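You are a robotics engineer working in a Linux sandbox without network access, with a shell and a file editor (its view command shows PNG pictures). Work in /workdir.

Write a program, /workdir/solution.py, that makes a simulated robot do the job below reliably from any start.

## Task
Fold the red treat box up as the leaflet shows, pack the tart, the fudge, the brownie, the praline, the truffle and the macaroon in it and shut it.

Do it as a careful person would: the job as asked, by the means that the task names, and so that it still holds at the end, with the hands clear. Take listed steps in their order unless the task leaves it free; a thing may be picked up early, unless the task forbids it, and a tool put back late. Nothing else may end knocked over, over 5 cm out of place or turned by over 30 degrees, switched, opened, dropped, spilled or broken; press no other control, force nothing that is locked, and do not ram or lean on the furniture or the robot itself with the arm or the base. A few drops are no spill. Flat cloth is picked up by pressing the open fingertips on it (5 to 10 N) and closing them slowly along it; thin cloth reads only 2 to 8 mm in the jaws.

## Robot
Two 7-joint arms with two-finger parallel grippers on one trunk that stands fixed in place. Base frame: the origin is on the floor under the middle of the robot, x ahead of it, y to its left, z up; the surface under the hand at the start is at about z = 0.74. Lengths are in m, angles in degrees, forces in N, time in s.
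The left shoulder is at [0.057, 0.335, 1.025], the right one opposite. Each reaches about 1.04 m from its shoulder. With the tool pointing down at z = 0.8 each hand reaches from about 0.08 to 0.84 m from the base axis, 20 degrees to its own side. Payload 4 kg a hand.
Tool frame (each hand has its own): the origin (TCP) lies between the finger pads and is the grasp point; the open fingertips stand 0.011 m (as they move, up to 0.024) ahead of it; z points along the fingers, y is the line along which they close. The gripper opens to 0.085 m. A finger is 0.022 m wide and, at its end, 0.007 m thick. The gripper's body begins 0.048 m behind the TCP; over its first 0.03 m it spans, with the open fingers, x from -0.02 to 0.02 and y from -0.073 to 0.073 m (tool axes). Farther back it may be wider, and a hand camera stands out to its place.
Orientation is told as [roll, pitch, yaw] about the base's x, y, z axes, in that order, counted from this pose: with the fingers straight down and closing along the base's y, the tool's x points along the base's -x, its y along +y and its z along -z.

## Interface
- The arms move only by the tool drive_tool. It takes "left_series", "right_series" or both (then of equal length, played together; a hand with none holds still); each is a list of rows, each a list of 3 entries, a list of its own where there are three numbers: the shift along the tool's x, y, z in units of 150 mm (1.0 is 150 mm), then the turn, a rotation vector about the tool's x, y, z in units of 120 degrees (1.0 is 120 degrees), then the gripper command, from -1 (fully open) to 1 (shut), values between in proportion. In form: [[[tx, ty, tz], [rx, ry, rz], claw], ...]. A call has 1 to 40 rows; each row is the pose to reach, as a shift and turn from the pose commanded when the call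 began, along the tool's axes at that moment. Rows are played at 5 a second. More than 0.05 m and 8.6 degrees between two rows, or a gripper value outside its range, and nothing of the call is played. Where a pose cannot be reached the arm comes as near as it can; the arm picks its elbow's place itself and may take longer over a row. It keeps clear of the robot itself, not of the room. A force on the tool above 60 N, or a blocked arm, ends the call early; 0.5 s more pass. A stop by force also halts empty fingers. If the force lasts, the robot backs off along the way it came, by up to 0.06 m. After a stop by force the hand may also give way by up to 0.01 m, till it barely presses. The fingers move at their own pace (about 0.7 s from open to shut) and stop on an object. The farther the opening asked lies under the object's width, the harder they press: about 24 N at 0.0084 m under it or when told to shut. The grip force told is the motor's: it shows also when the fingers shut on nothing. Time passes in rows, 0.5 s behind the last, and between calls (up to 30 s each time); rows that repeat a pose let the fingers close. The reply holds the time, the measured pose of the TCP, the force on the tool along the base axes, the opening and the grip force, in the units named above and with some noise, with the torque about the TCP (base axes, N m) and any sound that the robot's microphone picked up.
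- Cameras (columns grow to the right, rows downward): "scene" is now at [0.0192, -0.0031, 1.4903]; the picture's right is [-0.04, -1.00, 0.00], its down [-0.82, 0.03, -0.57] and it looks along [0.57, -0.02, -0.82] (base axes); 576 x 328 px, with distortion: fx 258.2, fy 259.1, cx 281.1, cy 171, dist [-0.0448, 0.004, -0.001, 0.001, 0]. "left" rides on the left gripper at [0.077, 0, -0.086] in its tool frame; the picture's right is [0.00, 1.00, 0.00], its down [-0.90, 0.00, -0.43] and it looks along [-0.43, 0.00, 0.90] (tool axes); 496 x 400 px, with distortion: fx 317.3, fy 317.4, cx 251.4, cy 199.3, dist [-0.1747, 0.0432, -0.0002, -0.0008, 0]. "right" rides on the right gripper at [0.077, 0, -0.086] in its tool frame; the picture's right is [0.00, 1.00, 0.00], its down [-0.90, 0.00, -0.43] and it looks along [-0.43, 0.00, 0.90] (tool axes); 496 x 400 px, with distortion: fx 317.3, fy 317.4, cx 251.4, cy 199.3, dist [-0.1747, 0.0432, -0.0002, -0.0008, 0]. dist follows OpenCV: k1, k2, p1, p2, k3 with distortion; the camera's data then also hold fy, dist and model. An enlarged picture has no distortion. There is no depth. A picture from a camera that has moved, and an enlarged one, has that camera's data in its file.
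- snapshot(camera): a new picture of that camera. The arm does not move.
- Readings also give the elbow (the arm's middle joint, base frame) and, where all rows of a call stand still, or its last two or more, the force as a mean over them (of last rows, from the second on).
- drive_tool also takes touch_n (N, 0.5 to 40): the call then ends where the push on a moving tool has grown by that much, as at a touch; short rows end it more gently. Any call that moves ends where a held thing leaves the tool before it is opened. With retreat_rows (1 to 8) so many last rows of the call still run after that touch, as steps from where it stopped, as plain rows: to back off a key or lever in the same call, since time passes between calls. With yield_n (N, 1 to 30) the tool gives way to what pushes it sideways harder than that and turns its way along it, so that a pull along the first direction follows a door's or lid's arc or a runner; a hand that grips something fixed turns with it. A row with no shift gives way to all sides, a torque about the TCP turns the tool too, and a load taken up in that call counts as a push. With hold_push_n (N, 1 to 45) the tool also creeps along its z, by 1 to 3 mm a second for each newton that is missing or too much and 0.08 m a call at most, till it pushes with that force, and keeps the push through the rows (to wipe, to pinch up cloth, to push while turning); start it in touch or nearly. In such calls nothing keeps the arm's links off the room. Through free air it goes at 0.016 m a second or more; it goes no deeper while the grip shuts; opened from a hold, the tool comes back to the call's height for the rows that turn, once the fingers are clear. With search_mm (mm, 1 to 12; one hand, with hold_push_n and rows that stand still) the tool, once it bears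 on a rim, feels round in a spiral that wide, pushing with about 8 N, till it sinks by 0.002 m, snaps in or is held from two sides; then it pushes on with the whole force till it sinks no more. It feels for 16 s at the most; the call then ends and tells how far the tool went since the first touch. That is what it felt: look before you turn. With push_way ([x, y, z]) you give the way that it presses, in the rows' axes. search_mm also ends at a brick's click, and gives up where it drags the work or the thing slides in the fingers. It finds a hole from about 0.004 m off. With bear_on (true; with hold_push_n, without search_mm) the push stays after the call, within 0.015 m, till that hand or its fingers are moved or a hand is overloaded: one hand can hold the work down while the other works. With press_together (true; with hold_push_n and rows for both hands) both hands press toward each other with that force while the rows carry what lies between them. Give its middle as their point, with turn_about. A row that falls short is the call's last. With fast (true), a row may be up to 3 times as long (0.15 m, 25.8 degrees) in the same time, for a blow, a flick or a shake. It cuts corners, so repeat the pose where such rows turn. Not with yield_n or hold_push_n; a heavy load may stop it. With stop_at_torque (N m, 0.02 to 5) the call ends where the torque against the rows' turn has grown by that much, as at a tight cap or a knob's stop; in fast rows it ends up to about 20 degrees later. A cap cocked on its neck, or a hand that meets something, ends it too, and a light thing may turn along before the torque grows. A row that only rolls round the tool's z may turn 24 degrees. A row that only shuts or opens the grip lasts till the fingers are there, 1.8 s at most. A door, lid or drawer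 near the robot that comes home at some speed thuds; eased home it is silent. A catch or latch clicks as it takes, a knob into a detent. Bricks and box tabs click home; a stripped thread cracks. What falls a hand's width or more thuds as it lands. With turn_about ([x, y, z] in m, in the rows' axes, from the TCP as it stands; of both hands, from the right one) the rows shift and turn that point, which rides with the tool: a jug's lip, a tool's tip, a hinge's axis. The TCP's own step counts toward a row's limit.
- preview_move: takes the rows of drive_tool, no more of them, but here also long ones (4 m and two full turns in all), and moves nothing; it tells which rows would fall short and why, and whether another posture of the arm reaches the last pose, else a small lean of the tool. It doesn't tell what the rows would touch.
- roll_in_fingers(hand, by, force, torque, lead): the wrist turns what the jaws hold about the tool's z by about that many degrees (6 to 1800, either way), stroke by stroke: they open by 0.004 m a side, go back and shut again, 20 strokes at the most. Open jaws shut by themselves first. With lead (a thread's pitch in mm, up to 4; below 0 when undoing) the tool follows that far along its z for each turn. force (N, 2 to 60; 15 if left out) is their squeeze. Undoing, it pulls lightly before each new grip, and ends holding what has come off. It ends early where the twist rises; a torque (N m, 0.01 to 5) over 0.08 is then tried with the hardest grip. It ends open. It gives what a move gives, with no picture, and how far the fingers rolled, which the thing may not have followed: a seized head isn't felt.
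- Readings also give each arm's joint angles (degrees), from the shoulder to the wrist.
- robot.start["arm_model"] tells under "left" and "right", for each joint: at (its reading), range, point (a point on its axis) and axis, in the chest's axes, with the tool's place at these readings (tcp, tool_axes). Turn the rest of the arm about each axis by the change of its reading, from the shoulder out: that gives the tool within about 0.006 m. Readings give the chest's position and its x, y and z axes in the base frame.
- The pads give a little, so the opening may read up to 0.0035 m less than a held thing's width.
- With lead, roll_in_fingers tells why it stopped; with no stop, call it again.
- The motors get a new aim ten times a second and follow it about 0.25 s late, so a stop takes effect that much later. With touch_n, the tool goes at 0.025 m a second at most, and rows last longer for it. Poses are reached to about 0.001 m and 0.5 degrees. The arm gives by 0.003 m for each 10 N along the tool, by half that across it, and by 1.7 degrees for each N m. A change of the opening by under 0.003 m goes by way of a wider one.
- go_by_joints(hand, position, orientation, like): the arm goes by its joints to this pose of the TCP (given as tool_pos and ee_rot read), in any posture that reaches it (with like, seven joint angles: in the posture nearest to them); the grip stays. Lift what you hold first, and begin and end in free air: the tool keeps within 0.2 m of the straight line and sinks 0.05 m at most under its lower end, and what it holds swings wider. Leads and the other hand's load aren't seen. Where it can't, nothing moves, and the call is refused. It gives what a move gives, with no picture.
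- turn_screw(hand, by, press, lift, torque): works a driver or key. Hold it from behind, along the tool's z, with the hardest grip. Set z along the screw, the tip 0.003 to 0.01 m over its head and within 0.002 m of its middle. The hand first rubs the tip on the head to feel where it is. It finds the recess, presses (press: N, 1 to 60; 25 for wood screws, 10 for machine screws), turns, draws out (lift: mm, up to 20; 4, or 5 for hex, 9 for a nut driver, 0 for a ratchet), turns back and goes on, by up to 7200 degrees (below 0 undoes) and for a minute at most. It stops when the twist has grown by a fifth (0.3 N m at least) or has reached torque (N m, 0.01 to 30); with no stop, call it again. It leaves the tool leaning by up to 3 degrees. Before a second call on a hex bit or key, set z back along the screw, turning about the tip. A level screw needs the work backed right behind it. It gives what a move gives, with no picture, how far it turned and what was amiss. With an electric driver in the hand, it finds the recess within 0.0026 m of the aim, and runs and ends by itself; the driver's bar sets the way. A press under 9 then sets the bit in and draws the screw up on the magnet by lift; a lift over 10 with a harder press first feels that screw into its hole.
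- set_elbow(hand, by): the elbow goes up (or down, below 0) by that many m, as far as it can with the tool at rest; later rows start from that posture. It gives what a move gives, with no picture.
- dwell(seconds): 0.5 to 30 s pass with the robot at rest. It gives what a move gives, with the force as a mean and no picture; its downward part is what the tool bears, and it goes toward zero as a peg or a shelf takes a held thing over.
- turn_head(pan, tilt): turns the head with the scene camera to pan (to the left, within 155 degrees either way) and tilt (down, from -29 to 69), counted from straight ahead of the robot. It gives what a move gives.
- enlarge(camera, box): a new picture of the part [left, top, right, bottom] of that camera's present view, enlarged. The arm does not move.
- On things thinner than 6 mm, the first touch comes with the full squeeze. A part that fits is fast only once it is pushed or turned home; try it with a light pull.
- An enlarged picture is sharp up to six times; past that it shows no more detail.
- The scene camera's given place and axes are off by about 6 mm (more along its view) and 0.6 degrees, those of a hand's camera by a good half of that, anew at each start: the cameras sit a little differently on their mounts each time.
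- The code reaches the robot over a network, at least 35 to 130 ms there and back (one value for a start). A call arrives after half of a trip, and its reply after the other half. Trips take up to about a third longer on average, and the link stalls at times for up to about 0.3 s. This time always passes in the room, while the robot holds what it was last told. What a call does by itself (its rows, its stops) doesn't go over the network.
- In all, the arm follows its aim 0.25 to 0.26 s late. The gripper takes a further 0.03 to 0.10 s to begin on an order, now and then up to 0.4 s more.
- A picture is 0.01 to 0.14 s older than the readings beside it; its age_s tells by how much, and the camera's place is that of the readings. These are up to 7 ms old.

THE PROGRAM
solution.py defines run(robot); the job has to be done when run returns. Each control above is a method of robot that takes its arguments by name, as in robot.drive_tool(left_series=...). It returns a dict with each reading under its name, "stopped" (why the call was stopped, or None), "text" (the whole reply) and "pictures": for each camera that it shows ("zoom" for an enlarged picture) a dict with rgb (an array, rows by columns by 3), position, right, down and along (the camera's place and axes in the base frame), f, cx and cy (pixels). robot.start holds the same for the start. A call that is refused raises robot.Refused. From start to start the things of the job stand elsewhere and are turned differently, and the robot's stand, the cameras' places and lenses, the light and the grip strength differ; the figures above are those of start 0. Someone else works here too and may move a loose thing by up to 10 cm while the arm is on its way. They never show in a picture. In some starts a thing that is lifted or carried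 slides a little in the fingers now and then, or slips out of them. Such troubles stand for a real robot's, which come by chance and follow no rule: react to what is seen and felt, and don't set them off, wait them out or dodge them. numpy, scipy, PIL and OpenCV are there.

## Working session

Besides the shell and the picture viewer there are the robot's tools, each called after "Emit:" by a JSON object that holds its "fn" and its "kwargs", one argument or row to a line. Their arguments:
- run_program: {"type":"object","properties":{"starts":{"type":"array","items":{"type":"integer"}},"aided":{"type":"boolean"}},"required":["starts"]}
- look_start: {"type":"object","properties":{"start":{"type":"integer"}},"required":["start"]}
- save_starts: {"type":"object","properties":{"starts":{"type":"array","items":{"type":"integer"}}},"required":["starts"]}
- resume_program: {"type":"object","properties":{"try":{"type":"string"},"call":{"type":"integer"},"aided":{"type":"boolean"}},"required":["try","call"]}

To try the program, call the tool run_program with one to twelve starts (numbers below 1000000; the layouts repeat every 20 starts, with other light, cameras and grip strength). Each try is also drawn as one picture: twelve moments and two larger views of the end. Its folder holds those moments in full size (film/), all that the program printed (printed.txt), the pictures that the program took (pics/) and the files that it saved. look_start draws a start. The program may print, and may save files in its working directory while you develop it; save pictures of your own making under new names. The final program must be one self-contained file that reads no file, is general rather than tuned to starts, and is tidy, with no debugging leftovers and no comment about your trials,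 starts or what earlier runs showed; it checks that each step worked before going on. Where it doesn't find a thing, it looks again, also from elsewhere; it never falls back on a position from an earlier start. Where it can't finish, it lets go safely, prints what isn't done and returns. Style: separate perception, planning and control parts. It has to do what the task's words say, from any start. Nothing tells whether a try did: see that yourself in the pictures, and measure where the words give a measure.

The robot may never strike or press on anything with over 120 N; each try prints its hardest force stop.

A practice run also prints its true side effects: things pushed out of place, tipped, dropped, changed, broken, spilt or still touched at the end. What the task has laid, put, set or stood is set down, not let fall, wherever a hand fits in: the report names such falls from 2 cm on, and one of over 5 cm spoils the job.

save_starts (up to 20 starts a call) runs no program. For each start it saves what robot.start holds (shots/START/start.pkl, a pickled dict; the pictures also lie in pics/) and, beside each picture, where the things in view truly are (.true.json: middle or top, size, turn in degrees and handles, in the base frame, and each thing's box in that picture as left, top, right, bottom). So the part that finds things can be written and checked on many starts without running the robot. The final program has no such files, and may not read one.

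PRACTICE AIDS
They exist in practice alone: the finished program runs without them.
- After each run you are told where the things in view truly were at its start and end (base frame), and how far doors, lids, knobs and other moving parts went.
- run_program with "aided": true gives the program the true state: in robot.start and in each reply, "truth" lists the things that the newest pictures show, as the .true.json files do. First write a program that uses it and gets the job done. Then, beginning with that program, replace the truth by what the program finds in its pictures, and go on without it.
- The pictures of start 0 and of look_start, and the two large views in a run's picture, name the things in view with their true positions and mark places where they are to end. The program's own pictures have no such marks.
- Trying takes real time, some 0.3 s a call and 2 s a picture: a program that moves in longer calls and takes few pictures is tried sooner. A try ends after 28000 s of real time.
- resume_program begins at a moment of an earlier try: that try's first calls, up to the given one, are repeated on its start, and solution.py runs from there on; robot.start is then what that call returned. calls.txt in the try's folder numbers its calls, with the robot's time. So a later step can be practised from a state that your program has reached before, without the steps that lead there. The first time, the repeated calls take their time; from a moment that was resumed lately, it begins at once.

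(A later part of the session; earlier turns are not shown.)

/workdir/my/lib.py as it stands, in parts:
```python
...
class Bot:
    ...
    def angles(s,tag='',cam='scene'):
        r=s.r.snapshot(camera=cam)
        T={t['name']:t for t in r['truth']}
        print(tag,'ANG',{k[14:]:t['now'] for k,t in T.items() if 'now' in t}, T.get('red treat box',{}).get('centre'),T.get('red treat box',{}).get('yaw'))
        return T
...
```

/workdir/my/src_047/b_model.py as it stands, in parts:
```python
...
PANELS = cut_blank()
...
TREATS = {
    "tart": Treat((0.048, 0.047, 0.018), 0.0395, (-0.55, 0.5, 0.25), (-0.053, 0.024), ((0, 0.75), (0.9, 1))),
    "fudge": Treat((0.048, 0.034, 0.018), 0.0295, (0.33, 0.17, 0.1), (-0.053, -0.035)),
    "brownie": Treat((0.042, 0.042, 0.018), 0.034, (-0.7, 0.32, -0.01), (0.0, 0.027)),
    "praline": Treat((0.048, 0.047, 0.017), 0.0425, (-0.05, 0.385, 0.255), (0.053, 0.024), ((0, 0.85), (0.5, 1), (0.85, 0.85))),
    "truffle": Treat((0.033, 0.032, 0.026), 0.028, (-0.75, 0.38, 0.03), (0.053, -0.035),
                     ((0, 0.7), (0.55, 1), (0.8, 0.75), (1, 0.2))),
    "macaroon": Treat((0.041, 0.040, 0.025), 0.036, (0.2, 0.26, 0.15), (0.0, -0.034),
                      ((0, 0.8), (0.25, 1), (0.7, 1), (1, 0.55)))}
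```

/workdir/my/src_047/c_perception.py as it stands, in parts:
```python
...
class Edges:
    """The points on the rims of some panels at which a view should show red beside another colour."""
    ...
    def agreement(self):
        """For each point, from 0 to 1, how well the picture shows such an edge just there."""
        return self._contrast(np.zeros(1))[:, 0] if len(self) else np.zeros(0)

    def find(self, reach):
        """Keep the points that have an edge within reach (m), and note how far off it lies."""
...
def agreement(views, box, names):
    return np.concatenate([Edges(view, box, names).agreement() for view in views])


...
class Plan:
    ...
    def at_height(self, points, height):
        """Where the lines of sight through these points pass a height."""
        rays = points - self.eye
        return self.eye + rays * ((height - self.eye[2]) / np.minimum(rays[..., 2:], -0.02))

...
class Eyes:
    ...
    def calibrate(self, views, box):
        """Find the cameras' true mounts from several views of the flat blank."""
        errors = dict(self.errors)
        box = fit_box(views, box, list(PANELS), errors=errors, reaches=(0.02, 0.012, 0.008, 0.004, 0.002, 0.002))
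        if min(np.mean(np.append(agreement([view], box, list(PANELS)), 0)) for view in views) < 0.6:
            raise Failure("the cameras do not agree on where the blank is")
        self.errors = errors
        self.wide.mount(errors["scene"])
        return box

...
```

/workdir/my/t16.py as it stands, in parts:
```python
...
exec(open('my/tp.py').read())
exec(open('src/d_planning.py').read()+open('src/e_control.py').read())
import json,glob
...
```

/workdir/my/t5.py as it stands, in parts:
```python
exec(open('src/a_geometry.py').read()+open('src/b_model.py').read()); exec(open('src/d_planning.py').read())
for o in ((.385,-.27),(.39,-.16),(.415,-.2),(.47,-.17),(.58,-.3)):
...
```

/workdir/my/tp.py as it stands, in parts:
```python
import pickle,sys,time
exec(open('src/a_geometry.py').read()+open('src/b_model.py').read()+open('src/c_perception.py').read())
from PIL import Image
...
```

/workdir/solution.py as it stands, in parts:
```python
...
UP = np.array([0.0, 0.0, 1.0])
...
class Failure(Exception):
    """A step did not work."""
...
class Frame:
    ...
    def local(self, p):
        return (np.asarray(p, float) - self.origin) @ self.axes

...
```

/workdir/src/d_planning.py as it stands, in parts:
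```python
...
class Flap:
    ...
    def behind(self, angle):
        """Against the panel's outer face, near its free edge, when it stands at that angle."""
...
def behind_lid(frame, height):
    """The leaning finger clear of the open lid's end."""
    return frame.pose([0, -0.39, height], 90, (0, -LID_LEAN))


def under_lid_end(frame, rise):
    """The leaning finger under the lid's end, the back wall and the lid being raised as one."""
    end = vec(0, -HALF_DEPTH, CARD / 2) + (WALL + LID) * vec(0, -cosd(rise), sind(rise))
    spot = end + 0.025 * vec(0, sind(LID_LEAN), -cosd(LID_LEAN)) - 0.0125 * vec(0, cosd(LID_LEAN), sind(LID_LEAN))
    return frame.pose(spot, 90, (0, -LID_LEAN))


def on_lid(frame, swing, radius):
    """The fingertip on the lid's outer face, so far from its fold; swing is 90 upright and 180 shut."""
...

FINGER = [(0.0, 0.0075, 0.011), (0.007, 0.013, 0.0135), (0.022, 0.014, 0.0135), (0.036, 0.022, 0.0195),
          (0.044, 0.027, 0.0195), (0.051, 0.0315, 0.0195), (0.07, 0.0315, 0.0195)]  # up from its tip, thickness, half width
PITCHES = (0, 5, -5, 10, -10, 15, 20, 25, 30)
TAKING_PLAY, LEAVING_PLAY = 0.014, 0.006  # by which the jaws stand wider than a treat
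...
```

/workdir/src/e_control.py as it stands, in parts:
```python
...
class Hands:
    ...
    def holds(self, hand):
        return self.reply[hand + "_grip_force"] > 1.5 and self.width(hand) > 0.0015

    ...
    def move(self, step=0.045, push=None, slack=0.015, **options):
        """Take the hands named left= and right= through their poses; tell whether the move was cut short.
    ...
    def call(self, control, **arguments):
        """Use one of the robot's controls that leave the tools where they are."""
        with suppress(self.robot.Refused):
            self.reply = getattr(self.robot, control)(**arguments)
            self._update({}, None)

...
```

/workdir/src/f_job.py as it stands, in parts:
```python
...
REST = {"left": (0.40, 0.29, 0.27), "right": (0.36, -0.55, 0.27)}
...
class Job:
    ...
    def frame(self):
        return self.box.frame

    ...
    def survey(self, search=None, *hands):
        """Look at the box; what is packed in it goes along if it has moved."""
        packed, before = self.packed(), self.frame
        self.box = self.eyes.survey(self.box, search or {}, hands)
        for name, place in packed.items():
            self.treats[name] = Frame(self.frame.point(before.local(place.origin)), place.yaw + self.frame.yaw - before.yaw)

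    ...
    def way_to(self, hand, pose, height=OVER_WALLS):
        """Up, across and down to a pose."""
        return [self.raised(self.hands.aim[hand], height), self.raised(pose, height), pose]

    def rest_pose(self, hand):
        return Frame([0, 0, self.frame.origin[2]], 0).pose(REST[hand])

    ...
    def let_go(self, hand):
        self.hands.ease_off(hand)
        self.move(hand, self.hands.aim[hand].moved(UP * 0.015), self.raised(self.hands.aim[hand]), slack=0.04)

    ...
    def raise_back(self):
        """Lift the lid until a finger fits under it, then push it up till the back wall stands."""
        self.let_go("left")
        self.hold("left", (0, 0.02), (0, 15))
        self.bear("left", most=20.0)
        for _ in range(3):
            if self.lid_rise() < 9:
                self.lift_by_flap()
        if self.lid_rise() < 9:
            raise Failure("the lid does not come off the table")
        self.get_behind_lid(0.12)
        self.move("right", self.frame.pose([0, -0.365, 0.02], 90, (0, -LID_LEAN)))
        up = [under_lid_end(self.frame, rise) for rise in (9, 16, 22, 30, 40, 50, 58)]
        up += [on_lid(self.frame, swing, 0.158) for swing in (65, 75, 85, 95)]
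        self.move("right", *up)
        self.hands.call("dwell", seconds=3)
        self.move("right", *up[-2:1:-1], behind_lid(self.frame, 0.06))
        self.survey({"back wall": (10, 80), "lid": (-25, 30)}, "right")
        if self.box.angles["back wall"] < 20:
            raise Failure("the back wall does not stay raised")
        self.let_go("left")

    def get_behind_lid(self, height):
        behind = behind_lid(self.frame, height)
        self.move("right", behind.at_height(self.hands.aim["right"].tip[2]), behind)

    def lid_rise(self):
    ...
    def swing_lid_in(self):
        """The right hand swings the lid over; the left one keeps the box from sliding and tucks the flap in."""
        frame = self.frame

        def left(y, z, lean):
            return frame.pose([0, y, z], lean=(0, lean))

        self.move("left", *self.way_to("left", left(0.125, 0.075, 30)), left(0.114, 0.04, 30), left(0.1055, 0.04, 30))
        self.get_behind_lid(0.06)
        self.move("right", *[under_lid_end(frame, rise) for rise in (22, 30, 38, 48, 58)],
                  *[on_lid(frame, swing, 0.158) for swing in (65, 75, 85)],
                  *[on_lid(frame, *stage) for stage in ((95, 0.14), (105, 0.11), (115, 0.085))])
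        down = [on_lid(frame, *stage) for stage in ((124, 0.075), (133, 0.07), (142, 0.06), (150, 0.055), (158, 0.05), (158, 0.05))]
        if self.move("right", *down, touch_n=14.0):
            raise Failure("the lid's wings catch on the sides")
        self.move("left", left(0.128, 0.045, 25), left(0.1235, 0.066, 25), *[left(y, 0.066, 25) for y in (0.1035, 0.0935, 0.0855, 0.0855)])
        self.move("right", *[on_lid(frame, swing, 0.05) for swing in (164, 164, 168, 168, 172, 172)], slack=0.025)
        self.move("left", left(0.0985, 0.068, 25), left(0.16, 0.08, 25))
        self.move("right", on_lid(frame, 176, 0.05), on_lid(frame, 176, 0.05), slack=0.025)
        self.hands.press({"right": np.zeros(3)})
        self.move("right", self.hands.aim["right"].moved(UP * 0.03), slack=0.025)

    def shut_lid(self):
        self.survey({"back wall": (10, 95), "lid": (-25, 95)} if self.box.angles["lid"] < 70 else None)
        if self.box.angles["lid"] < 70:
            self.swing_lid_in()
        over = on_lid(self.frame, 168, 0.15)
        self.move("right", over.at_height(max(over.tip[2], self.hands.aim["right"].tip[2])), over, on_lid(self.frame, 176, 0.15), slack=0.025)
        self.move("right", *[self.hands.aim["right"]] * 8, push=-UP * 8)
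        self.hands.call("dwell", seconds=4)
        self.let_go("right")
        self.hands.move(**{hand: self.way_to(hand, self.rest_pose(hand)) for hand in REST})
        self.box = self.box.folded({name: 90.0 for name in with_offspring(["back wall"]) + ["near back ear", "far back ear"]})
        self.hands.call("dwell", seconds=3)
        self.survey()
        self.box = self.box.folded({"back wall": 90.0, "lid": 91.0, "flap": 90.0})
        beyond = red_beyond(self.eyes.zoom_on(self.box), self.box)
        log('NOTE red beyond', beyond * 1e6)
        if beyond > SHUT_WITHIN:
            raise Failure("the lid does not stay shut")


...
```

```bash
cd /workdir; for s in 4 8 1; do echo == $s; sed -n '/STEP shut_lid/,$p' runs/050_start$s/log.txt | grep -E "^SV|swing_lid_in|FAIL|get_beh" | cut -c1-190 | { if [ $s = 8 ]; then head -12; elif [ $s = 4 ]; then sed -n '13,21p'; else sed -n '2,10p;13,19p'; fi; }; done; grep -E "^SV.*bw=" runs/050_start{1,3,4,5,6,10,14,15,16,18}/log.txt | awk -F: '{c[$1]++; if(c[$1]<=2) print}' | sed -E 's/runs.050_(start[0-9]+).*(bw=[^ ]*).*(flap=[^ ]*).*(lid=[^ ]*).*/\1 \2 \3 \4/' | paste - -
```

```text
== 4
SV62 #339 moved(-1,1,-0.1) err(1,1,-0.3) bw=50? fbe=87? ffe=90 fs=90 fwg=90 flap=77/75 fw=90 iw=99 lid=46 nbe=90? nfe=92? ns=90? nwg=89 wt=83 ag 0.85/371 pics 2 cpu 2.3
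SV63 #340 moved(1,0,-0.1) err(-0,1,-0.2) bw=50? fbe=87? ffe=90 fs=89 fwg=90 flap=78/75 fw=90 iw=99 lid=46 nbe=90? nfe=92? ns=90? nwg=89 wt=83 ag 0.85/278 pics 1 cpu 1.3
  swing_lid_in #341 t537 L(-0,106,41)F(-0,-0,1) R(-163,-496,270)F(0,-0,0) | bw=49 fbe=87 fs=89 fw=90 iw=98 nbe=87 ns=90 wt=81 box(-0,1,-0)
  get_behind_lid #342 t541 L(-0,106,41)F(0,-0,0) R(-2,-391,58)F(0,1,0) | bw=49 fbe=87 fs=89 fw=90 iw=98 nbe=87 ns=90 wt=81 box(-0,1,-0)
  swing_lid_in #343 t544 L(-0,107,41)F(-0,0,0) R(3,-67,144)F(-0,-4,8) | bw=63 fwg=91 flap=75 fw=90 iw=98 lid=58 nwg=90 wt=81 box(-0,2,-0)
  swing_lid_in #344 t545 L(-0,108,41)F(-1,2,-0) R(3,-66,141)F(-0,-3,2) | bw=64 fwg=90 flap=75 fw=90 iw=98 lid=58 nwg=89 wt=82 box(-0,4,-0) stopped in row 1 (right hand): the force on the too
FAIL try Failure("the lid's wings catch on the sides") swing_lid_in:1630 <- shut_lid:1641 J -18,63,-58,94,34,37,-40 -8,36,-15,97,-35,50,-72
SV64 #352 moved(-2,5,-0.2) err(0,1,-0.1) bw=51? fbe=87? ffe=90? fs=89 fwg=89 flap=76 fw=90 iw=99 lid=47 nbe=89? nfe=92? ns=90 nwg=90? wt=83 ag 0.88/401 pics 2 cpu 2.6
SV65 #353 moved(1,-0,-0.1) err(-0,1,-0.0) bw=51? fbe=87? ffe=90? fs=89 fwg=90 flap=78/75 fw=90 iw=99 lid=47 nbe=90? nfe=92? ns=90 nwg=89? wt=83 ag 0.89/280 pics 1 cpu 1.4
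== 8
SV66 #348 moved(0,-0,0.0) err(-2,0,0.4) bw=21? fbe=82 ffe=90 fs=89 fwg=88? flap=77 fw=90 iw=97 lid=21? nbe=82? nfe=93? ns=88 nwg=91? wt=81 ag 0.87/298 pics 1 cpu 1.3
  swing_lid_in #349 t558 L(1,105,39)F(0,-0,-0) R(-7,-390,64)F(-0,-0,0) | ffe=90 fs=89 flap=76 fw=90 iw=98 lid=19 ns=89 wt=82 box(-2,0,0)
  get_behind_lid #350 t559 L(1,105,40)F(-0,1,0) R(1,-390,61)F(-0,-0,1) | ffe=90 fs=89 flap=76 fw=90 iw=98 lid=19 ns=89 wt=82 box(-2,0,0)
  swing_lid_in #351 t562 L(2,109,40)F(0,5,1) R(2,-69,142)F(-0,-9,13) | ffe=90 fwg=90 flap=76 fw=90 iw=97 lid=59 nwg=92 wt=82 box(-1,5,0)
  swing_lid_in #352 t563 L(2,110,40)F(0,2,0) R(2,-68,140)F(-1,-1,1) | ffe=90 fwg=89 flap=76 fw=90 iw=97 lid=58 nwg=91 wt=82 box(-2,5,0) stopped in row 1 (right hand): the force on the tool c
FAIL try Failure("the lid's wings catch on the sides") swing_lid_in:1630 <- shut_lid:1641 J -14,56,-50,100,26,27,-40 -15,37,-21,99,-31,49,-70
SV67 #360 moved(-1,6,-0.0) err(-1,-0,0.4) bw=22? fbe=81 ffe=90 fs=89 fwg=89? flap=77 fw=91 iw=97 lid=22? nbe=80? nfe=93? ns=90 nwg=91 wt=81 ag 0.85/466 pics 2 cpu 2.5
SV68 #361 moved(1,-1,0.0) err(-3,0,0.4) bw=19? fbe=82 ffe=90 fs=89 fwg=88? flap=76 fw=90 iw=97 lid=25? nbe=82? nfe=93? ns=89 nwg=91 wt=81 ag 0.87/312 pics 1 cpu 1.2
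  swing_lid_in #362 t581 L(-2,106,39)F(-0,-0,-0) R(-171,-473,271)F(-0,-0,0) | bw=21 fbe=82 fs=89 fw=90 iw=97 nbe=81 ns=89 wt=82 box(-3,0,0)
  get_behind_lid #363 t585 L(-2,106,39)F(0,-0,-0) R(-1,-393,59)F(-0,-0,0) | fs=89 fwg=89 flap=76 fw=90 iw=97 lid=23 ns=89 wt=82 box(-3,0,0)
  swing_lid_in #364 t588 L(-1,112,39)F(0,10,1) R(7,-76,148)F(1,-17,22) | bw=48 fwg=90 flap=76 fw=90 iw=97 lid=70 nwg=92 wt=82 box(-0,8,0)
FAIL try Failure('the right hand did not get where it was sent') swing_lid_in:1625 <- shut_lid:1641 J -19,62,-61,101,46,33,-56 -13,36,-18,98,-32,51,-69
== 1
  swing_lid_in #346 t560 L(0,106,40)F(1,0,0) R(-3,-386,61)F(0,1,1) | ffe=90 fs=89 flap=77 fw=90 iw=99 nfe=90 ns=89 wt=80 box(-0,2,0)
  get_behind_lid #347 t561 L(0,107,40)F(-0,-0,-0) R(-1,-390,59)F(-1,-0,-0) | ffe=90 fs=89 flap=77 fw=90 iw=99 nfe=90 ns=89 wt=80 box(-0,2,0)
  swing_lid_in #348 t564 L(0,107,40)F(0,0,-1) R(1,-68,138)F(0,-1,1) | ffe=90 fwg=90 fw=90 iw=99 lid=22 nfe=90 nwg=90 wt=80 box(-0,2,0)
  swing_lid_in #349 t568 L(0,107,40)F(-1,1,-0) R(0,-50,81)F(1,1,3) | bw=90 ffe=90 flap=77 fw=90 iw=99 lid=64 nfe=90 wt=80 box(-0,2,0)
  swing_lid_in #350 t569 L(-0,85,66)F(1,1,-0) R(0,-51,82)F(-1,-1,5) | bw=90 ffe=90 flap=96 fw=90 iw=99 lid=62 nfe=90 wt=80 box(-0,2,0)
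  swing_lid_in #351 t571 L(0,85,65)F(1,2,-2) R(1,-49,73)F(-1,-2,11) | bw=90 ffe=90 flap=117 fw=90 iw=99 lid=74 nfe=90 wt=80 box(-0,2,0)
  swing_lid_in #352 t573 L(-1,159,81)F(-0,0,1) R(1,-48,69)F(2,-1,3) | bw=90 fbe=90 flap=96 fw=90 iw=99 lid=81 nbe=90 wt=80 box(-0,2,0)
  swing_lid_in #353 t574 L(-1,159,81)F(1,0,0) R(1,-48,68)F(1,-3,4) | bw=90 fbe=90 flap=95 fw=90 iw=99 lid=83 nbe=90 wt=80 box(-0,2,0)
  swing_lid_in #355 t577 L(-1,159,81)F(-1,-1,0) R(2,-48,98)F(-1,-0,1) | bw=83 fbe=89 fwg=90 fw=90 iw=99 lid=60 nwg=90 wt=80 box(-0,2,0)
SV65 #371 moved(-0,0,-0.1) err(0,2,0.2) bw=50? fbe=87? ffe=90 fs=89 fwg=91 flap=76 fw=90 iw=98 lid=46? nbe=87? nfe=91 ns=90? nwg=90 wt=82 ag 0.88/418 pics 2 cpu 2.2
SV66 #372 moved(1,0,-0.0) err(-0,2,0.2) bw=49? fbe=87? ffe=90 fs=89 fwg=89 flap=76 fw=90 iw=98 lid=47? nbe=86? nfe=91 ns=89? nwg=91 wt=82 ag 0.82/303 pics 1 cpu 1.3
  swing_lid_in #373 t608 L(-0,105,40)F(1,1,0) R(-223,-352,271)F(-0,0,0) | fbe=86 fs=89 fw=90 iw=99 nbe=86 nfe=90 ns=89 wt=80 box(-0,0,0)
  get_behind_lid #374 t611 L(-0,105,40)F(0,0,0) R(-27,-386,269)F(0,-0,-1) | fbe=86 fs=89 fw=90 iw=99 nbe=86 nfe=90 ns=89 wt=80 box(-0,0,0)
FAIL try Failure('the right hand did not get where it was sent') get_behind_lid:1478 <- swing_lid_in:1624 <- shut_lid:1641 J 8,59,-35,77,5,35,-29 -46,60,-33,24,1,118,-55
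SV67 #382 moved(-1,-1,0.1) err(0,1,0.1) bw=50? fbe=86? ffe=90? fs=89 fwg=89? flap=75 fw=90 iw=98 lid=46 nbe=86? nfe=91 ns=90? nwg=91 wt=82 ag 0.84/416 pics 2 cpu 2.3
SV68 #383 moved(1,-0,-0.0) err(-0,1,0.2) bw=49? fbe=87? ffe=90? fs=89 fwg=89? flap=76 fw=90 iw=98 lid=47 nbe=86? nfe=91 ns=89? nwg=91 wt=82 ag 0.83/301 pics 1 cpu 1.3
start1 bw=15? flap=79 lid=-1?	start1 bw=31? flap=79 lid=0?
start3 bw=14? flap=79 lid=0?	start3 bw=30? flap=79 lid=1?
start4 bw=13? flap=79 lid=-1?	start4 bw=30? flap=79 lid=1?
start5 bw=14? flap=79 lid=-0?	start5 bw=30? flap=79 lid=1?
start6 bw=15? flap=79/77 lid=-1?	start6 bw=30? flap=79 lid=1?
start10 bw=14? flap=80 lid=-1?	start10 bw=31? flap=80 lid=1?
start14 bw=15? flap=80/78 lid=-0?	start14 bw=30? flap=80/78 lid=1?
start15 bw=14? flap=80/78 lid=0?	start15 bw=30? flap=80/78 lid=0?
start16 bw=15? flap=80 lid=-1?	start16 bw=30? flap=80/78 lid=-0?
start18 bw=12? flap=76 lid=8?	start18 bw=28? flap=76? lid=9?
```

```bash
cd /workdir; cp -r src my/src_050
python3 - <<'E'
import re
def sub(f,a,b):
    s=open(f).read(); assert s.count(a)==1,(f,a,s.count(a)); open(f,'w').write(s.replace(a,b))
f='src/b_model.py'
sub(f,'0.018), 0.0395,','0.018), 0.0432,'); sub(f,'0.018), 0.0295,','0.018), 0.0305,'); sub(f,'0.018), 0.034,','0.018), 0.038,')
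sub(f,'0.017), 0.0425,','0.017), 0.0435,'); sub(f,'0.026), 0.028,','0.026), 0.029,'); sub(f,'0.025), 0.036,','0.025), 0.037,')
sub('src/e_control.py','_grip_force"] > 1.5','_grip_force"] > 0.7')
sub('src/c_perception.py','''        if min(np.mean(np.append(agreement([view], box, list(PANELS)), 0)) for view in views) < 0.6:
''','''        rims = [Edges(view, box, list(PANELS)) for view in views]
        if any(0.6 * len(rim) >= len(rim.find(0.002)) for rim in rims):
''')
f='src/f_job.py'
sub(f,'''        up += [on_lid(self.frame, swing, 0.158) for swing in (65, 75, 85, 95)]
''','''        up += towards_fold(self.frame, 0.03) + [on_lid(self.frame, 97 + max(0, self.box.angles["lid"]), 0.03)]
''')
sub(f,'''        behind = behind_lid(self.frame, height)
        self.move("right", behind.at_height(self.hands.aim["right"].tip[2]), behind)
''','''        now = self.frame.local(self.hands.aim["right"].tip)[2]
        self.move("right", behind_lid(self.frame, min(now, 0.15)), behind_lid(self.frame, height))
''')
s=open(f).read()
a=s.index('        self.move("right", *[under_lid_end(frame, rise) for rise in (22, 30'); b=s.index('        self.hands.move(**{hand: self.way_to(hand, self.rest_pose(hand)) for hand in REST})')
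s=s[:a]+'''        near = float(np.interp(self.box.angles["lid"], [0, 30], [0.07, 0.025]))  # a softened fold would leave the wall behind
        self.move("right", *[under_lid_end(frame, rise) for rise in (22, 30, 38, 48, 58)], *towards_fold(frame, near),
                  *[on_lid(frame, swing, near) for swing in (100, 112)])
        down = ((124, near), (133, near), (142, min(near, 0.06)), (150, min(near + 0.005, 0.055)), (158, 0.05), (158, 0.05))
        if self.move("right", *[on_lid(frame, *stage) for stage in down], touch_n=16.0):
            raise Failure("the lid's wings catch on the sides")
        self.move("left", left(0.128, 0.045, 25), left(0.1235, 0.066, 25), *[left(y, 0.066, 25) for y in (0.1035, 0.0935, 0.0855, 0.0855)])
        self.move("right", *[on_lid(frame, swing, 0.05) for swing in (164, 164, 168, 168, 172, 172)], slack=0.025)
        self.move("left", left(0.0985, 0.068, 25), left(0.16, 0.08, 25))
        self.move("right", *[on_lid(frame, swing, 0.05) for swing in (176, 179, 182, 182)], slack=0.025)

    def shut_lid(self):
        """Bring the lid home and keep it pressed until its folds have set."""
        self.survey({"back wall": (10, 95), "lid": (-25, 95)} if self.box.angles["lid"] < 70 else None)
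        if self.box.angles["lid"] < 70:
            self.swing_lid_in()
        else:
            self.move("right", *self.way_to("right", on_lid(self.frame, 168, 0.12), 0.13), slack=0.025)
        self.move("right", *[self.hands.aim["right"]] * 10, push=-UP * 10, bear_on=True)
        self.hands.call("dwell", seconds=8)
        self.let_go("right")
'''+s[b:]
open(f,'w').write(s)
sub('src/d_planning.py','''

FINGER = [''','''

def towards_fold(frame, radius):
    """The fingertip's way from the raised lid's end down to near its fold, where a push turns the back wall."""
    return [on_lid(frame, swing, r) for swing, r in zip(np.linspace(65, 89, 5), np.linspace(0.158, radius, 5))]


FINGER = [''')
E
cat > my/extra.py <<'E'


def linger(J):
    for _ in range(2): J.hands.call("dwell", seconds=10)
E
src/mk.sh "['shut_lid', linger]" shut_lid 050_start4 050_start8 050_start10; python3 my/chk.py /workdir/solution.py
```

```text
resume 050_start4 call 312 t 488.7
resume 050_start8 call 347 t 554.6
resume 050_start10 call 321 t 498.5
```

Emit:
{"fn": "resume_program", "kwargs": {
  "try": "050_start4",
  "call": 312,
  "aided": true
}}

```text
start 4: the program ran to its end; ended at 550 s after 20 calls; force stops 0; side effects: none; picture: runs/051_start4/film.png
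truly, at the start (base frame, m): red treat box middle [0.539, -0.223, 0.741], turned 157.0 degrees; tart middle [0.503, 0.116, 0.749], turned 174.0 degrees; red treat box inside top [0.538, -0.225, 0.743], turned 157.0 degrees; fudge middle [0.469, 0.205, 0.749], turned -11.0 degrees; brownie middle [0.612, 0.124, 0.749], turned 81.0 degrees; praline middle [0.691, 0.165, 0.748], turned 125.0 degrees; truffle middle [0.542, 0.362, 0.753], turned -44.0 degrees; macaroon middle [0.714, 0.051, 0.752], turned -96.0 degrees; red treat box right side middle [0.429, -0.176, 0.741], turned to 0.0 degrees (shut 90.0, open 0.0); red treat box front wall middle [0.588, -0.109, 0.741], turned to -0.0 degrees (shut 90.0, open 0.0); red treat box right front ear middle [0.478, -0.064, 0.741], turned to -0.0 degrees (shut 90.0, open 0.0); red treat box wall top middle [0.6, -0.081, 0.741], turned to -0.0 degrees (shut 90.0, open 0.0); red treat box back wall middle [0.489, -0.337, 0.741], turned to -0.0 degrees (shut 90.0, open 0.0); red treat box left side middle [0.648, -0.271, 0.741], turned to -0.0 degrees (shut 90.0, open 0.0); red treat box inner wall middle [0.612, -0.053, 0.741], turned to -0.0 degrees (shut 90.0, open 0.0); red treat box right back ear middle [0.381, -0.289, 0.741], turned to 0.0 degrees (shut 90.0, open 0.0)
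truly, at the end (base frame, m): red treat box middle [0.538, -0.06, 0.741], turned 179.0 degrees; tart middle [0.486, -0.034, 0.752], turned 174.0 degrees; red treat box inside top [0.538, -0.062, 0.743], turned 179.0 degrees; fudge middle [0.487, -0.098, 0.752], turned -1.0 degrees; brownie middle [0.542, -0.036, 0.752], turned 89.0 degrees; praline middle [0.593, -0.038, 0.751], turned 125.0 degrees; truffle middle [0.593, -0.096, 0.756], turned -45.0 degrees; macaroon middle [0.537, -0.096, 0.755], turned -97.0 degrees; red treat box right front ear middle [0.477, 0.034, 0.769], turned to 89.6 degrees (shut 90.0, open 0.0); red treat box wall top middle [0.539, 0.033, 0.797], turned to 81.0 degrees (shut 90.0, open 0.0); red treat box front wall middle [0.539, 0.036, 0.769], turned to 89.6 degrees (shut 90.0, open 0.0); red treat box lid flap middle [0.539, 0.025, 0.778], turned to 88.7 degrees (shut 90.0, open 0.0); red treat box inner wall middle [0.539, 0.029, 0.77], turned to 98.1 degrees (shut 90.0, open 0.0); red treat box left front ear middle [0.602, 0.032, 0.769], turned to 89.6 degrees (shut 90.0, open 0.0); red treat box right lid wing middle [0.451, -0.062, 0.777], turned to 89.7 degrees (shut 90.0, open 0.0); red treat box right side middle [0.446, -0.059, 0.769], turned to 89.6 degrees (shut 90.0, open 0.0)
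truly, parts that move: red treat box right side turns from 90 (shut) to 0 (open) degrees: 0 at the start, 0 to 158.5 on the way, 89.6 at the end; red treat box front wall turns from 90 (shut) to 0 (open) degrees: -0 at the start, -0.1 to 90.5 on the way, 89.6 at the end; red treat box right front ear turns from 90 (shut) to 0 (open) degrees: -0 at the start, -68.7 to 162.6 on the way, 89.6 at the end; red treat box wall top turns from 90 (shut) to 0 (open) degrees: -0 at the start, -0.2 to 96.9 on the way, 81 at the end; red treat box back wall turns from 90 (shut) to 0 (open) degrees: -0 at the start, -0.1 to 90.5 on the way, 87.6 at the end; red treat box left side turns from 90 (shut) to 0 (open) degrees: -0 at the start, -0 to 159.5 on the way, 89.3 at the end; red treat box inner wall turns from 90 (shut) to 0 (open) degrees: -0 at the start, -0 to 108.9 on the way, 98.1 at the end; red treat box right back ear turns from 90 (shut) to 0 (open) degrees: 0 at the start, -68.7 to 161.5 on the way, 89.5 at the end
```

Emit:
{"fn": "resume_program", "kwargs": {
  "try": "050_start8",
  "call": 347,
  "aided": true
}}

```text
start 8: the program ran to its end; ended at 628 s after 45 calls; force stops 0; side effects: none; picture: runs/052_start8/film.png
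truly, at the start (base frame, m): red treat box middle [0.524, -0.184, 0.741], turned -174.0 degrees; tart middle [0.533, 0.26, 0.749], turned -105.0 degrees; red treat box inside top [0.525, -0.186, 0.743], turned -174.0 degrees; fudge middle [0.635, 0.168, 0.749], turned -112.0 degrees; brownie middle [0.495, 0.184, 0.749], turned -86.0 degrees; praline middle [0.745, 0.172, 0.748], turned -171.0 degrees; truffle middle [0.654, 0.067, 0.753], turned -13.0 degrees; macaroon middle [0.711, 0.276, 0.752], turned 21.0 degrees; red treat box right side middle [0.406, -0.197, 0.741], turned to 0.0 degrees (shut 90.0, open 0.0); red treat box back wall middle [0.538, -0.308, 0.741], turned to -0.0 degrees (shut 90.0, open 0.0); red treat box front wall middle [0.511, -0.06, 0.741], turned to -0.0 degrees (shut 90.0, open 0.0); red treat box left side middle [0.643, -0.171, 0.741], turned to 0.0 degrees (shut 90.0, open 0.0); red treat box right back ear middle [0.42, -0.319, 0.741], turned to 0.0 degrees (shut 90.0, open 0.0); red treat box right front ear middle [0.393, -0.075, 0.741], turned to -0.0 degrees (shut 90.0, open 0.0); red treat box wall top middle [0.508, -0.03, 0.741], turned to -0.0 degrees (shut 90.0, open 0.0); red treat box left back ear middle [0.656, -0.293, 0.741], turned to 0.0 degrees (shut 90.0, open 0.0)
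truly, at the end (base frame, m): red treat box middle [0.516, -0.002, 0.741], turned -178.0 degrees; tart middle [0.465, 0.016, 0.752], turned -113.0 degrees; red treat box inside top [0.516, -0.004, 0.743], turned -178.0 degrees; fudge middle [0.465, -0.046, 0.752], turned -178.0 degrees; brownie middle [0.519, 0.02, 0.752], turned -88.0 degrees; praline middle [0.57, 0.018, 0.751], turned -169.0 degrees; truffle middle [0.573, -0.042, 0.756], turned -11.0 degrees; macaroon middle [0.52, -0.041, 0.755], turned 24.0 degrees; red treat box wall top middle [0.512, 0.091, 0.797], turned to 82.0 degrees (shut 90.0, open 0.0); red treat box front wall middle [0.512, 0.095, 0.769], turned to 89.5 degrees (shut 90.0, open 0.0); red treat box inner wall middle [0.512, 0.088, 0.77], turned to 97.2 degrees (shut 90.0, open 0.0); red treat box lid flap middle [0.524, -0.241, 0.929], turned to 76.1 degrees (shut 90.0, open 0.0); red treat box right side middle [0.424, -0.005, 0.769], turned to 88.8 degrees (shut 90.0, open 0.0); red treat box right lid wing middle [0.435, -0.19, 0.853], turned to 90.9 degrees (shut 90.0, open 0.0); red treat box lid middle [0.523, -0.203, 0.837], turned to 31.8 degrees (shut 90.0, open 0.0); red treat box left side middle [0.608, 0.001, 0.769], turned to 88.8 degrees (shut 90.0, open 0.0)
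truly, parts that move: red treat box right side turns from 90 (shut) to 0 (open) degrees: 0 at the start, 0 to 160.1 on the way, 88.8 at the end; red treat box back wall turns from 90 (shut) to 0 (open) degrees: -0 at the start, -0.1 to 49.3 on the way, 22.7 at the end; red treat box front wall turns from 90 (shut) to 0 (open) degrees: -0 at the start, -0 to 90.5 on the way, 89.5 at the end; red treat box left side turns from 90 (shut) to 0 (open) degrees: 0 at the start, 0 to 158.6 on the way, 88.8 at the end; red treat box right back ear turns from 90 (shut) to 0 (open) degrees: 0 at the start, -75.5 to 157.7 on the way, 81 at the end; red treat box right front ear turns from 90 (shut) to 0 (open) degrees: -0 at the start, -75.5 to 162.5 on the way, 89.6 at the end; red treat box wall top turns from 90 (shut) to 0 (open) degrees: -0 at the start, -0.2 to 97.1 on the way, 82 at the end; red treat box left back ear turns from 90 (shut) to 0 (open) degrees: 0 at the start, -70.6 to 160.1 on the way, 81.8 at the end
```

```bash
cd /workdir; cut -c1-170 runs/051_start4/log.txt; cut -c1-170 runs/052_start8/log.txt | head -8; sed -n '/STEP raise_back/,/STEP pack/p' runs/050_start8/log.txt | cut -c1-200 | tail -8
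```

```text
STEP shut_lid #313 t489 at 537,-63,740 -1.5 J 24,54,-38,58,30,77,-56 -39,52,-9,81,-24,69,-46
SV1 #314 moved(0,0,0.0) err(0,1,-0.5) bw=30? fbe=84? ffe=90 fs=90 fwg=90? flap=79 fw=91 iw=98 lid=1? nbe=86? nfe=92/90 ns=90 nwg=90? wt=82 ag 0.90/299 pics 1 cpu 1.4
  swing_lid_in #315 t492 L(1,106,39)F(-0,1,0) R(-0,-392,62)F(0,-0,1) | ffe=90 fs=89 flap=78 fw=90 iw=98 nfe=90 ns=90 wt=81 box(0,1,-0)
  get_behind_lid #316 t493 L(1,106,39)F(0,1,-0) R(-1,-391,60)F(-0,0,1) | ffe=90 fs=89 flap=78 fw=90 iw=98 nfe=90 ns=90 wt=81 box(0,1,-0)
  swing_lid_in #317 t497 L(1,107,39)F(0,3,1) R(-1,-77,124)F(-0,-1,-1) | ffe=90 fwg=91 fw=90 iw=98 lid=19 nfe=90 nwg=90 wt=81 box(0,2,1)
  swing_lid_in #318 t500 L(1,107,39)F(1,1,1) R(2,-51,80)F(-1,-0,3) | bw=90 ffe=90 flap=78 fw=90 iw=98 lid=64 nfe=90 wt=81 box(1,2,1)
  swing_lid_in #319 t502 L(-1,85,65)F(0,1,1) R(1,-52,81)F(-1,-1,5) | bw=90 ffe=90 flap=98 fw=90 iw=98 lid=62 nfe=90 wt=81 box(1,2,1)
  swing_lid_in #320 t503 L(-1,85,65)F(1,1,-2) R(2,-49,73)F(1,-3,11) | bw=90 ffe=90 flap=117 fw=90 iw=98 lid=74 nfe=90 wt=81 box(1,2,1)
  swing_lid_in #321 t505 L(1,160,82)F(-1,0,-0) R(1,-47,69)F(2,-1,2) | bw=90 fbe=90 flap=96 fw=90 iw=98 lid=82 nbe=90 wt=81 box(1,2,1)
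  swing_lid_in #322 t507 L(1,160,82)F(0,-0,0) R(-1,-46,63)F(0,-1,3) | bw=90 fbe=90 flap=89 fw=90 iw=98 lid=91 nbe=90 wt=81 box(1,2,1)
  shut_lid #323 t509 L(1,160,82)F(0,-0,-0) R(-1,-46,62)F(-1,-1,11) | bw=90 fbe=90 flap=89 fw=90 iw=98 lid=91 nbe=90 wt=81 box(1,2,1)
  shut_lid #324 t518 L(1,160,82)F(0,-0,-1) R(-1,-46,62)F(-1,-2,9) | bw=90 fbe=90 flap=89 fw=90 iw=98 lid=92 nbe=90 wt=81 box(1,3,1)
  press #325 t519 L(1,160,82)F(1,0,0) R(1,-46,62)F(-1,-1,1) | bw=90 fbe=90 flap=89 fw=90 iw=98 lid=92 nbe=90 wt=81 box(1,3,1)
  let_go #326 t520 L(1,160,82)F(-1,0,-0) R(0,-45,89)F(0,0,0) | bw=88 fbe=90 flap=89 fw=90 iw=98 lid=91 nbe=90 wt=81 box(1,3,1)
  shut_lid #327 t524 L(-147,350,269)F(-0,-0,0) R(-164,-493,271)F(-0,-0,-1) | ffe=90 flap=89 fw=90 iw=98 nfe=90 ns=90 nwg=90 wt=81 box(1,3,1)
  shut_lid #328 t528 L(-147,349,269)F(-0,-0,-1) R(-164,-493,271)F(1,1,0) | ffe=90 flap=89 fw=90 iw=98 nfe=90 ns=90 nwg=90 wt=81 box(1,3,1)
SV2 #329 moved(1,1,0.4) err(0,2,0.1) bw=89? fbe=90? ffe=90 fs=90? fwg=91? flap=91/89 fw=90 iw=98 lid=91? nbe=90? nfe=92/90 ns=90 nwg=90 wt=82 ag 0.96/178 pics 1 cpu 0.4
NOTE red beyond 0.0
STEP linger #330 t528 at 538,-61,740 -1.1 J -48,16,-68,101,16,74,-24 -59,12,-27,97,6,73,30
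  linger #331 t539 L(-145,349,269)F(1,-0,-1) R(-169,-494,271)F(0,0,-0) | ffe=90 flap=89 fw=90 iw=98 nfe=90 ns=90 nwg=90 wt=81 box(0,2,0)
  linger #332 t550 L(-145,349,269)F(1,1,1) R(-169,-494,271)F(-0,-0,-0) | ffe=90 flap=89 fw=90 iw=98 nfe=90 ns=90 nwg=90 wt=81 box(0,2,0)
STEP END #332 t550 at 538,-61,740 -1.1 J -48,16,-68,101,16,74,-24 -59,12,-27,97,6,73,30
DONE t550 at 538,-61,740 -1.1
STEP shut_lid #348 t555 at 517,-74,740 1.6 J 26,53,-36,60,29,76,-58 -42,53,-14,78,-19,71,-47
SV1 #349 moved(0,-0,0.1) err(-2,0,0.3) bw=21? fbe=82 ffe=90 fs=89 fwg=88? flap=77 fw=90 iw=97 lid=21? nbe=82? nfe=93? ns=88 nwg=91? wt=81 ag 0.88/298 pics 1 cpu 1.3
  swing_lid_in #350 t558 L(1,105,40)F(1,0,0) R(-7,-390,64)F(1,0,0) | ffe=90 fs=89 flap=76 fw=90 iw=98 nfe=90 ns=89 wt=82 box(-2,0,0)
  get_behind_lid #351 t559 L(1,105,40)F(-1,0,-0) R(1,-390,60)F(0,-0,0) | ffe=90 fs=89 flap=76 fw=90 iw=98 nfe=90 ns=89 wt=82 box(-2,0,0)
  swing_lid_in #352 t562 L(3,114,40)F(0,14,3) R(4,-101,100)F(-1,-20,13) | bw=46 ffe=91 fwg=89 fw=90 iw=98 lid=70 nfe=91 wt=82 box(-0,10,0)
  swing_lid_in #353 t564 L(3,120,40)F(-2,2,1) R(5,-95,100)F(1,-2,3) | bw=49 ffe=90 fwg=90 fw=90 iw=98 lid=68 nfe=90 wt=82 box(-0,15,0) stopped in row 1 (right hand): the 
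FAIL try Failure("the lid's wings catch on the sides") swing_lid_in:1636 <- shut_lid:1646 J -15,56,-50,101,26,28,-40 -17,40,-20,101,-31,45,-65
  withdraw #354 t566 L(4,136,269)F(-0,1,-0) R(5,-95,100)F(-0,-1,-0) | bw=49 fbe=89 fs=89 fwg=89 flap=76 lid=67 nbe=89 nwg=91 box(0,17,0)
  raise_back #260 t416 L(1,20,3)F(1,-1,20) R(4,-93,214)F(-1,-1,-0) | ffe=90 fs=89 flap=76 fw=90 iw=98 lid=46 nfe=90 wt=82 box(-2,0,0)
  raise_back #261 t420 L(1,20,3)F(-1,-0,19) R(4,-93,214)F(0,0,0) | ffe=90 fs=89 flap=76 fw=90 iw=98 lid=46 nfe=90 wt=82 box(-2,0,0)
  raise_back #262 t422 L(1,20,3)F(1,0,20) R(-8,-390,64)F(-1,-1,-0) | fbe=82 ffe=90 fs=89 fw=90 iw=98 nfe=90 ns=89 wt=82 box(-2,0,0)
SV33 #264 moved(0,-0,0.0) err(-2,0,0.4) bw=21? fbe=82 ffe=90 fs=89 fwg=88? flap=77? fw=90 iw=99 lid=21? nbe=82? nfe=93/90 ns=88 nwg=91? wt=83 ag 0.86/278 pics 2 cpu 1.5
  press #265 t425 L(1,20,3)F(-1,0,4) R(-7,-389,65)F(0,-0,0) | fbe=82 ffe=90 fs=89 fw=90 iw=98 nfe=90 ns=89 wt=82 box(-2,0,0)
  press #266 t426 L(1,21,3)F(0,1,1) R(-7,-389,64)F(0,-0,0) | fbe=82 ffe=90 fs=89 fw=90 iw=98 nfe=90 ns=89 wt=82 box(-2,0,0)
  let_go #267 t428 L(1,23,92)F(0,-0,-0) R(-7,-389,64)F(-0,1,0) | ffe=90 fs=89 flap=76 fw=90 iw=98 nfe=90 ns=89 wt=82 box(-2,0,0)
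STEP pack #267 t428 at 517,-74,740 1.6 J 10,51,-44,81,28,50,-57 -42,53,-14,79,-19,71,-47
```

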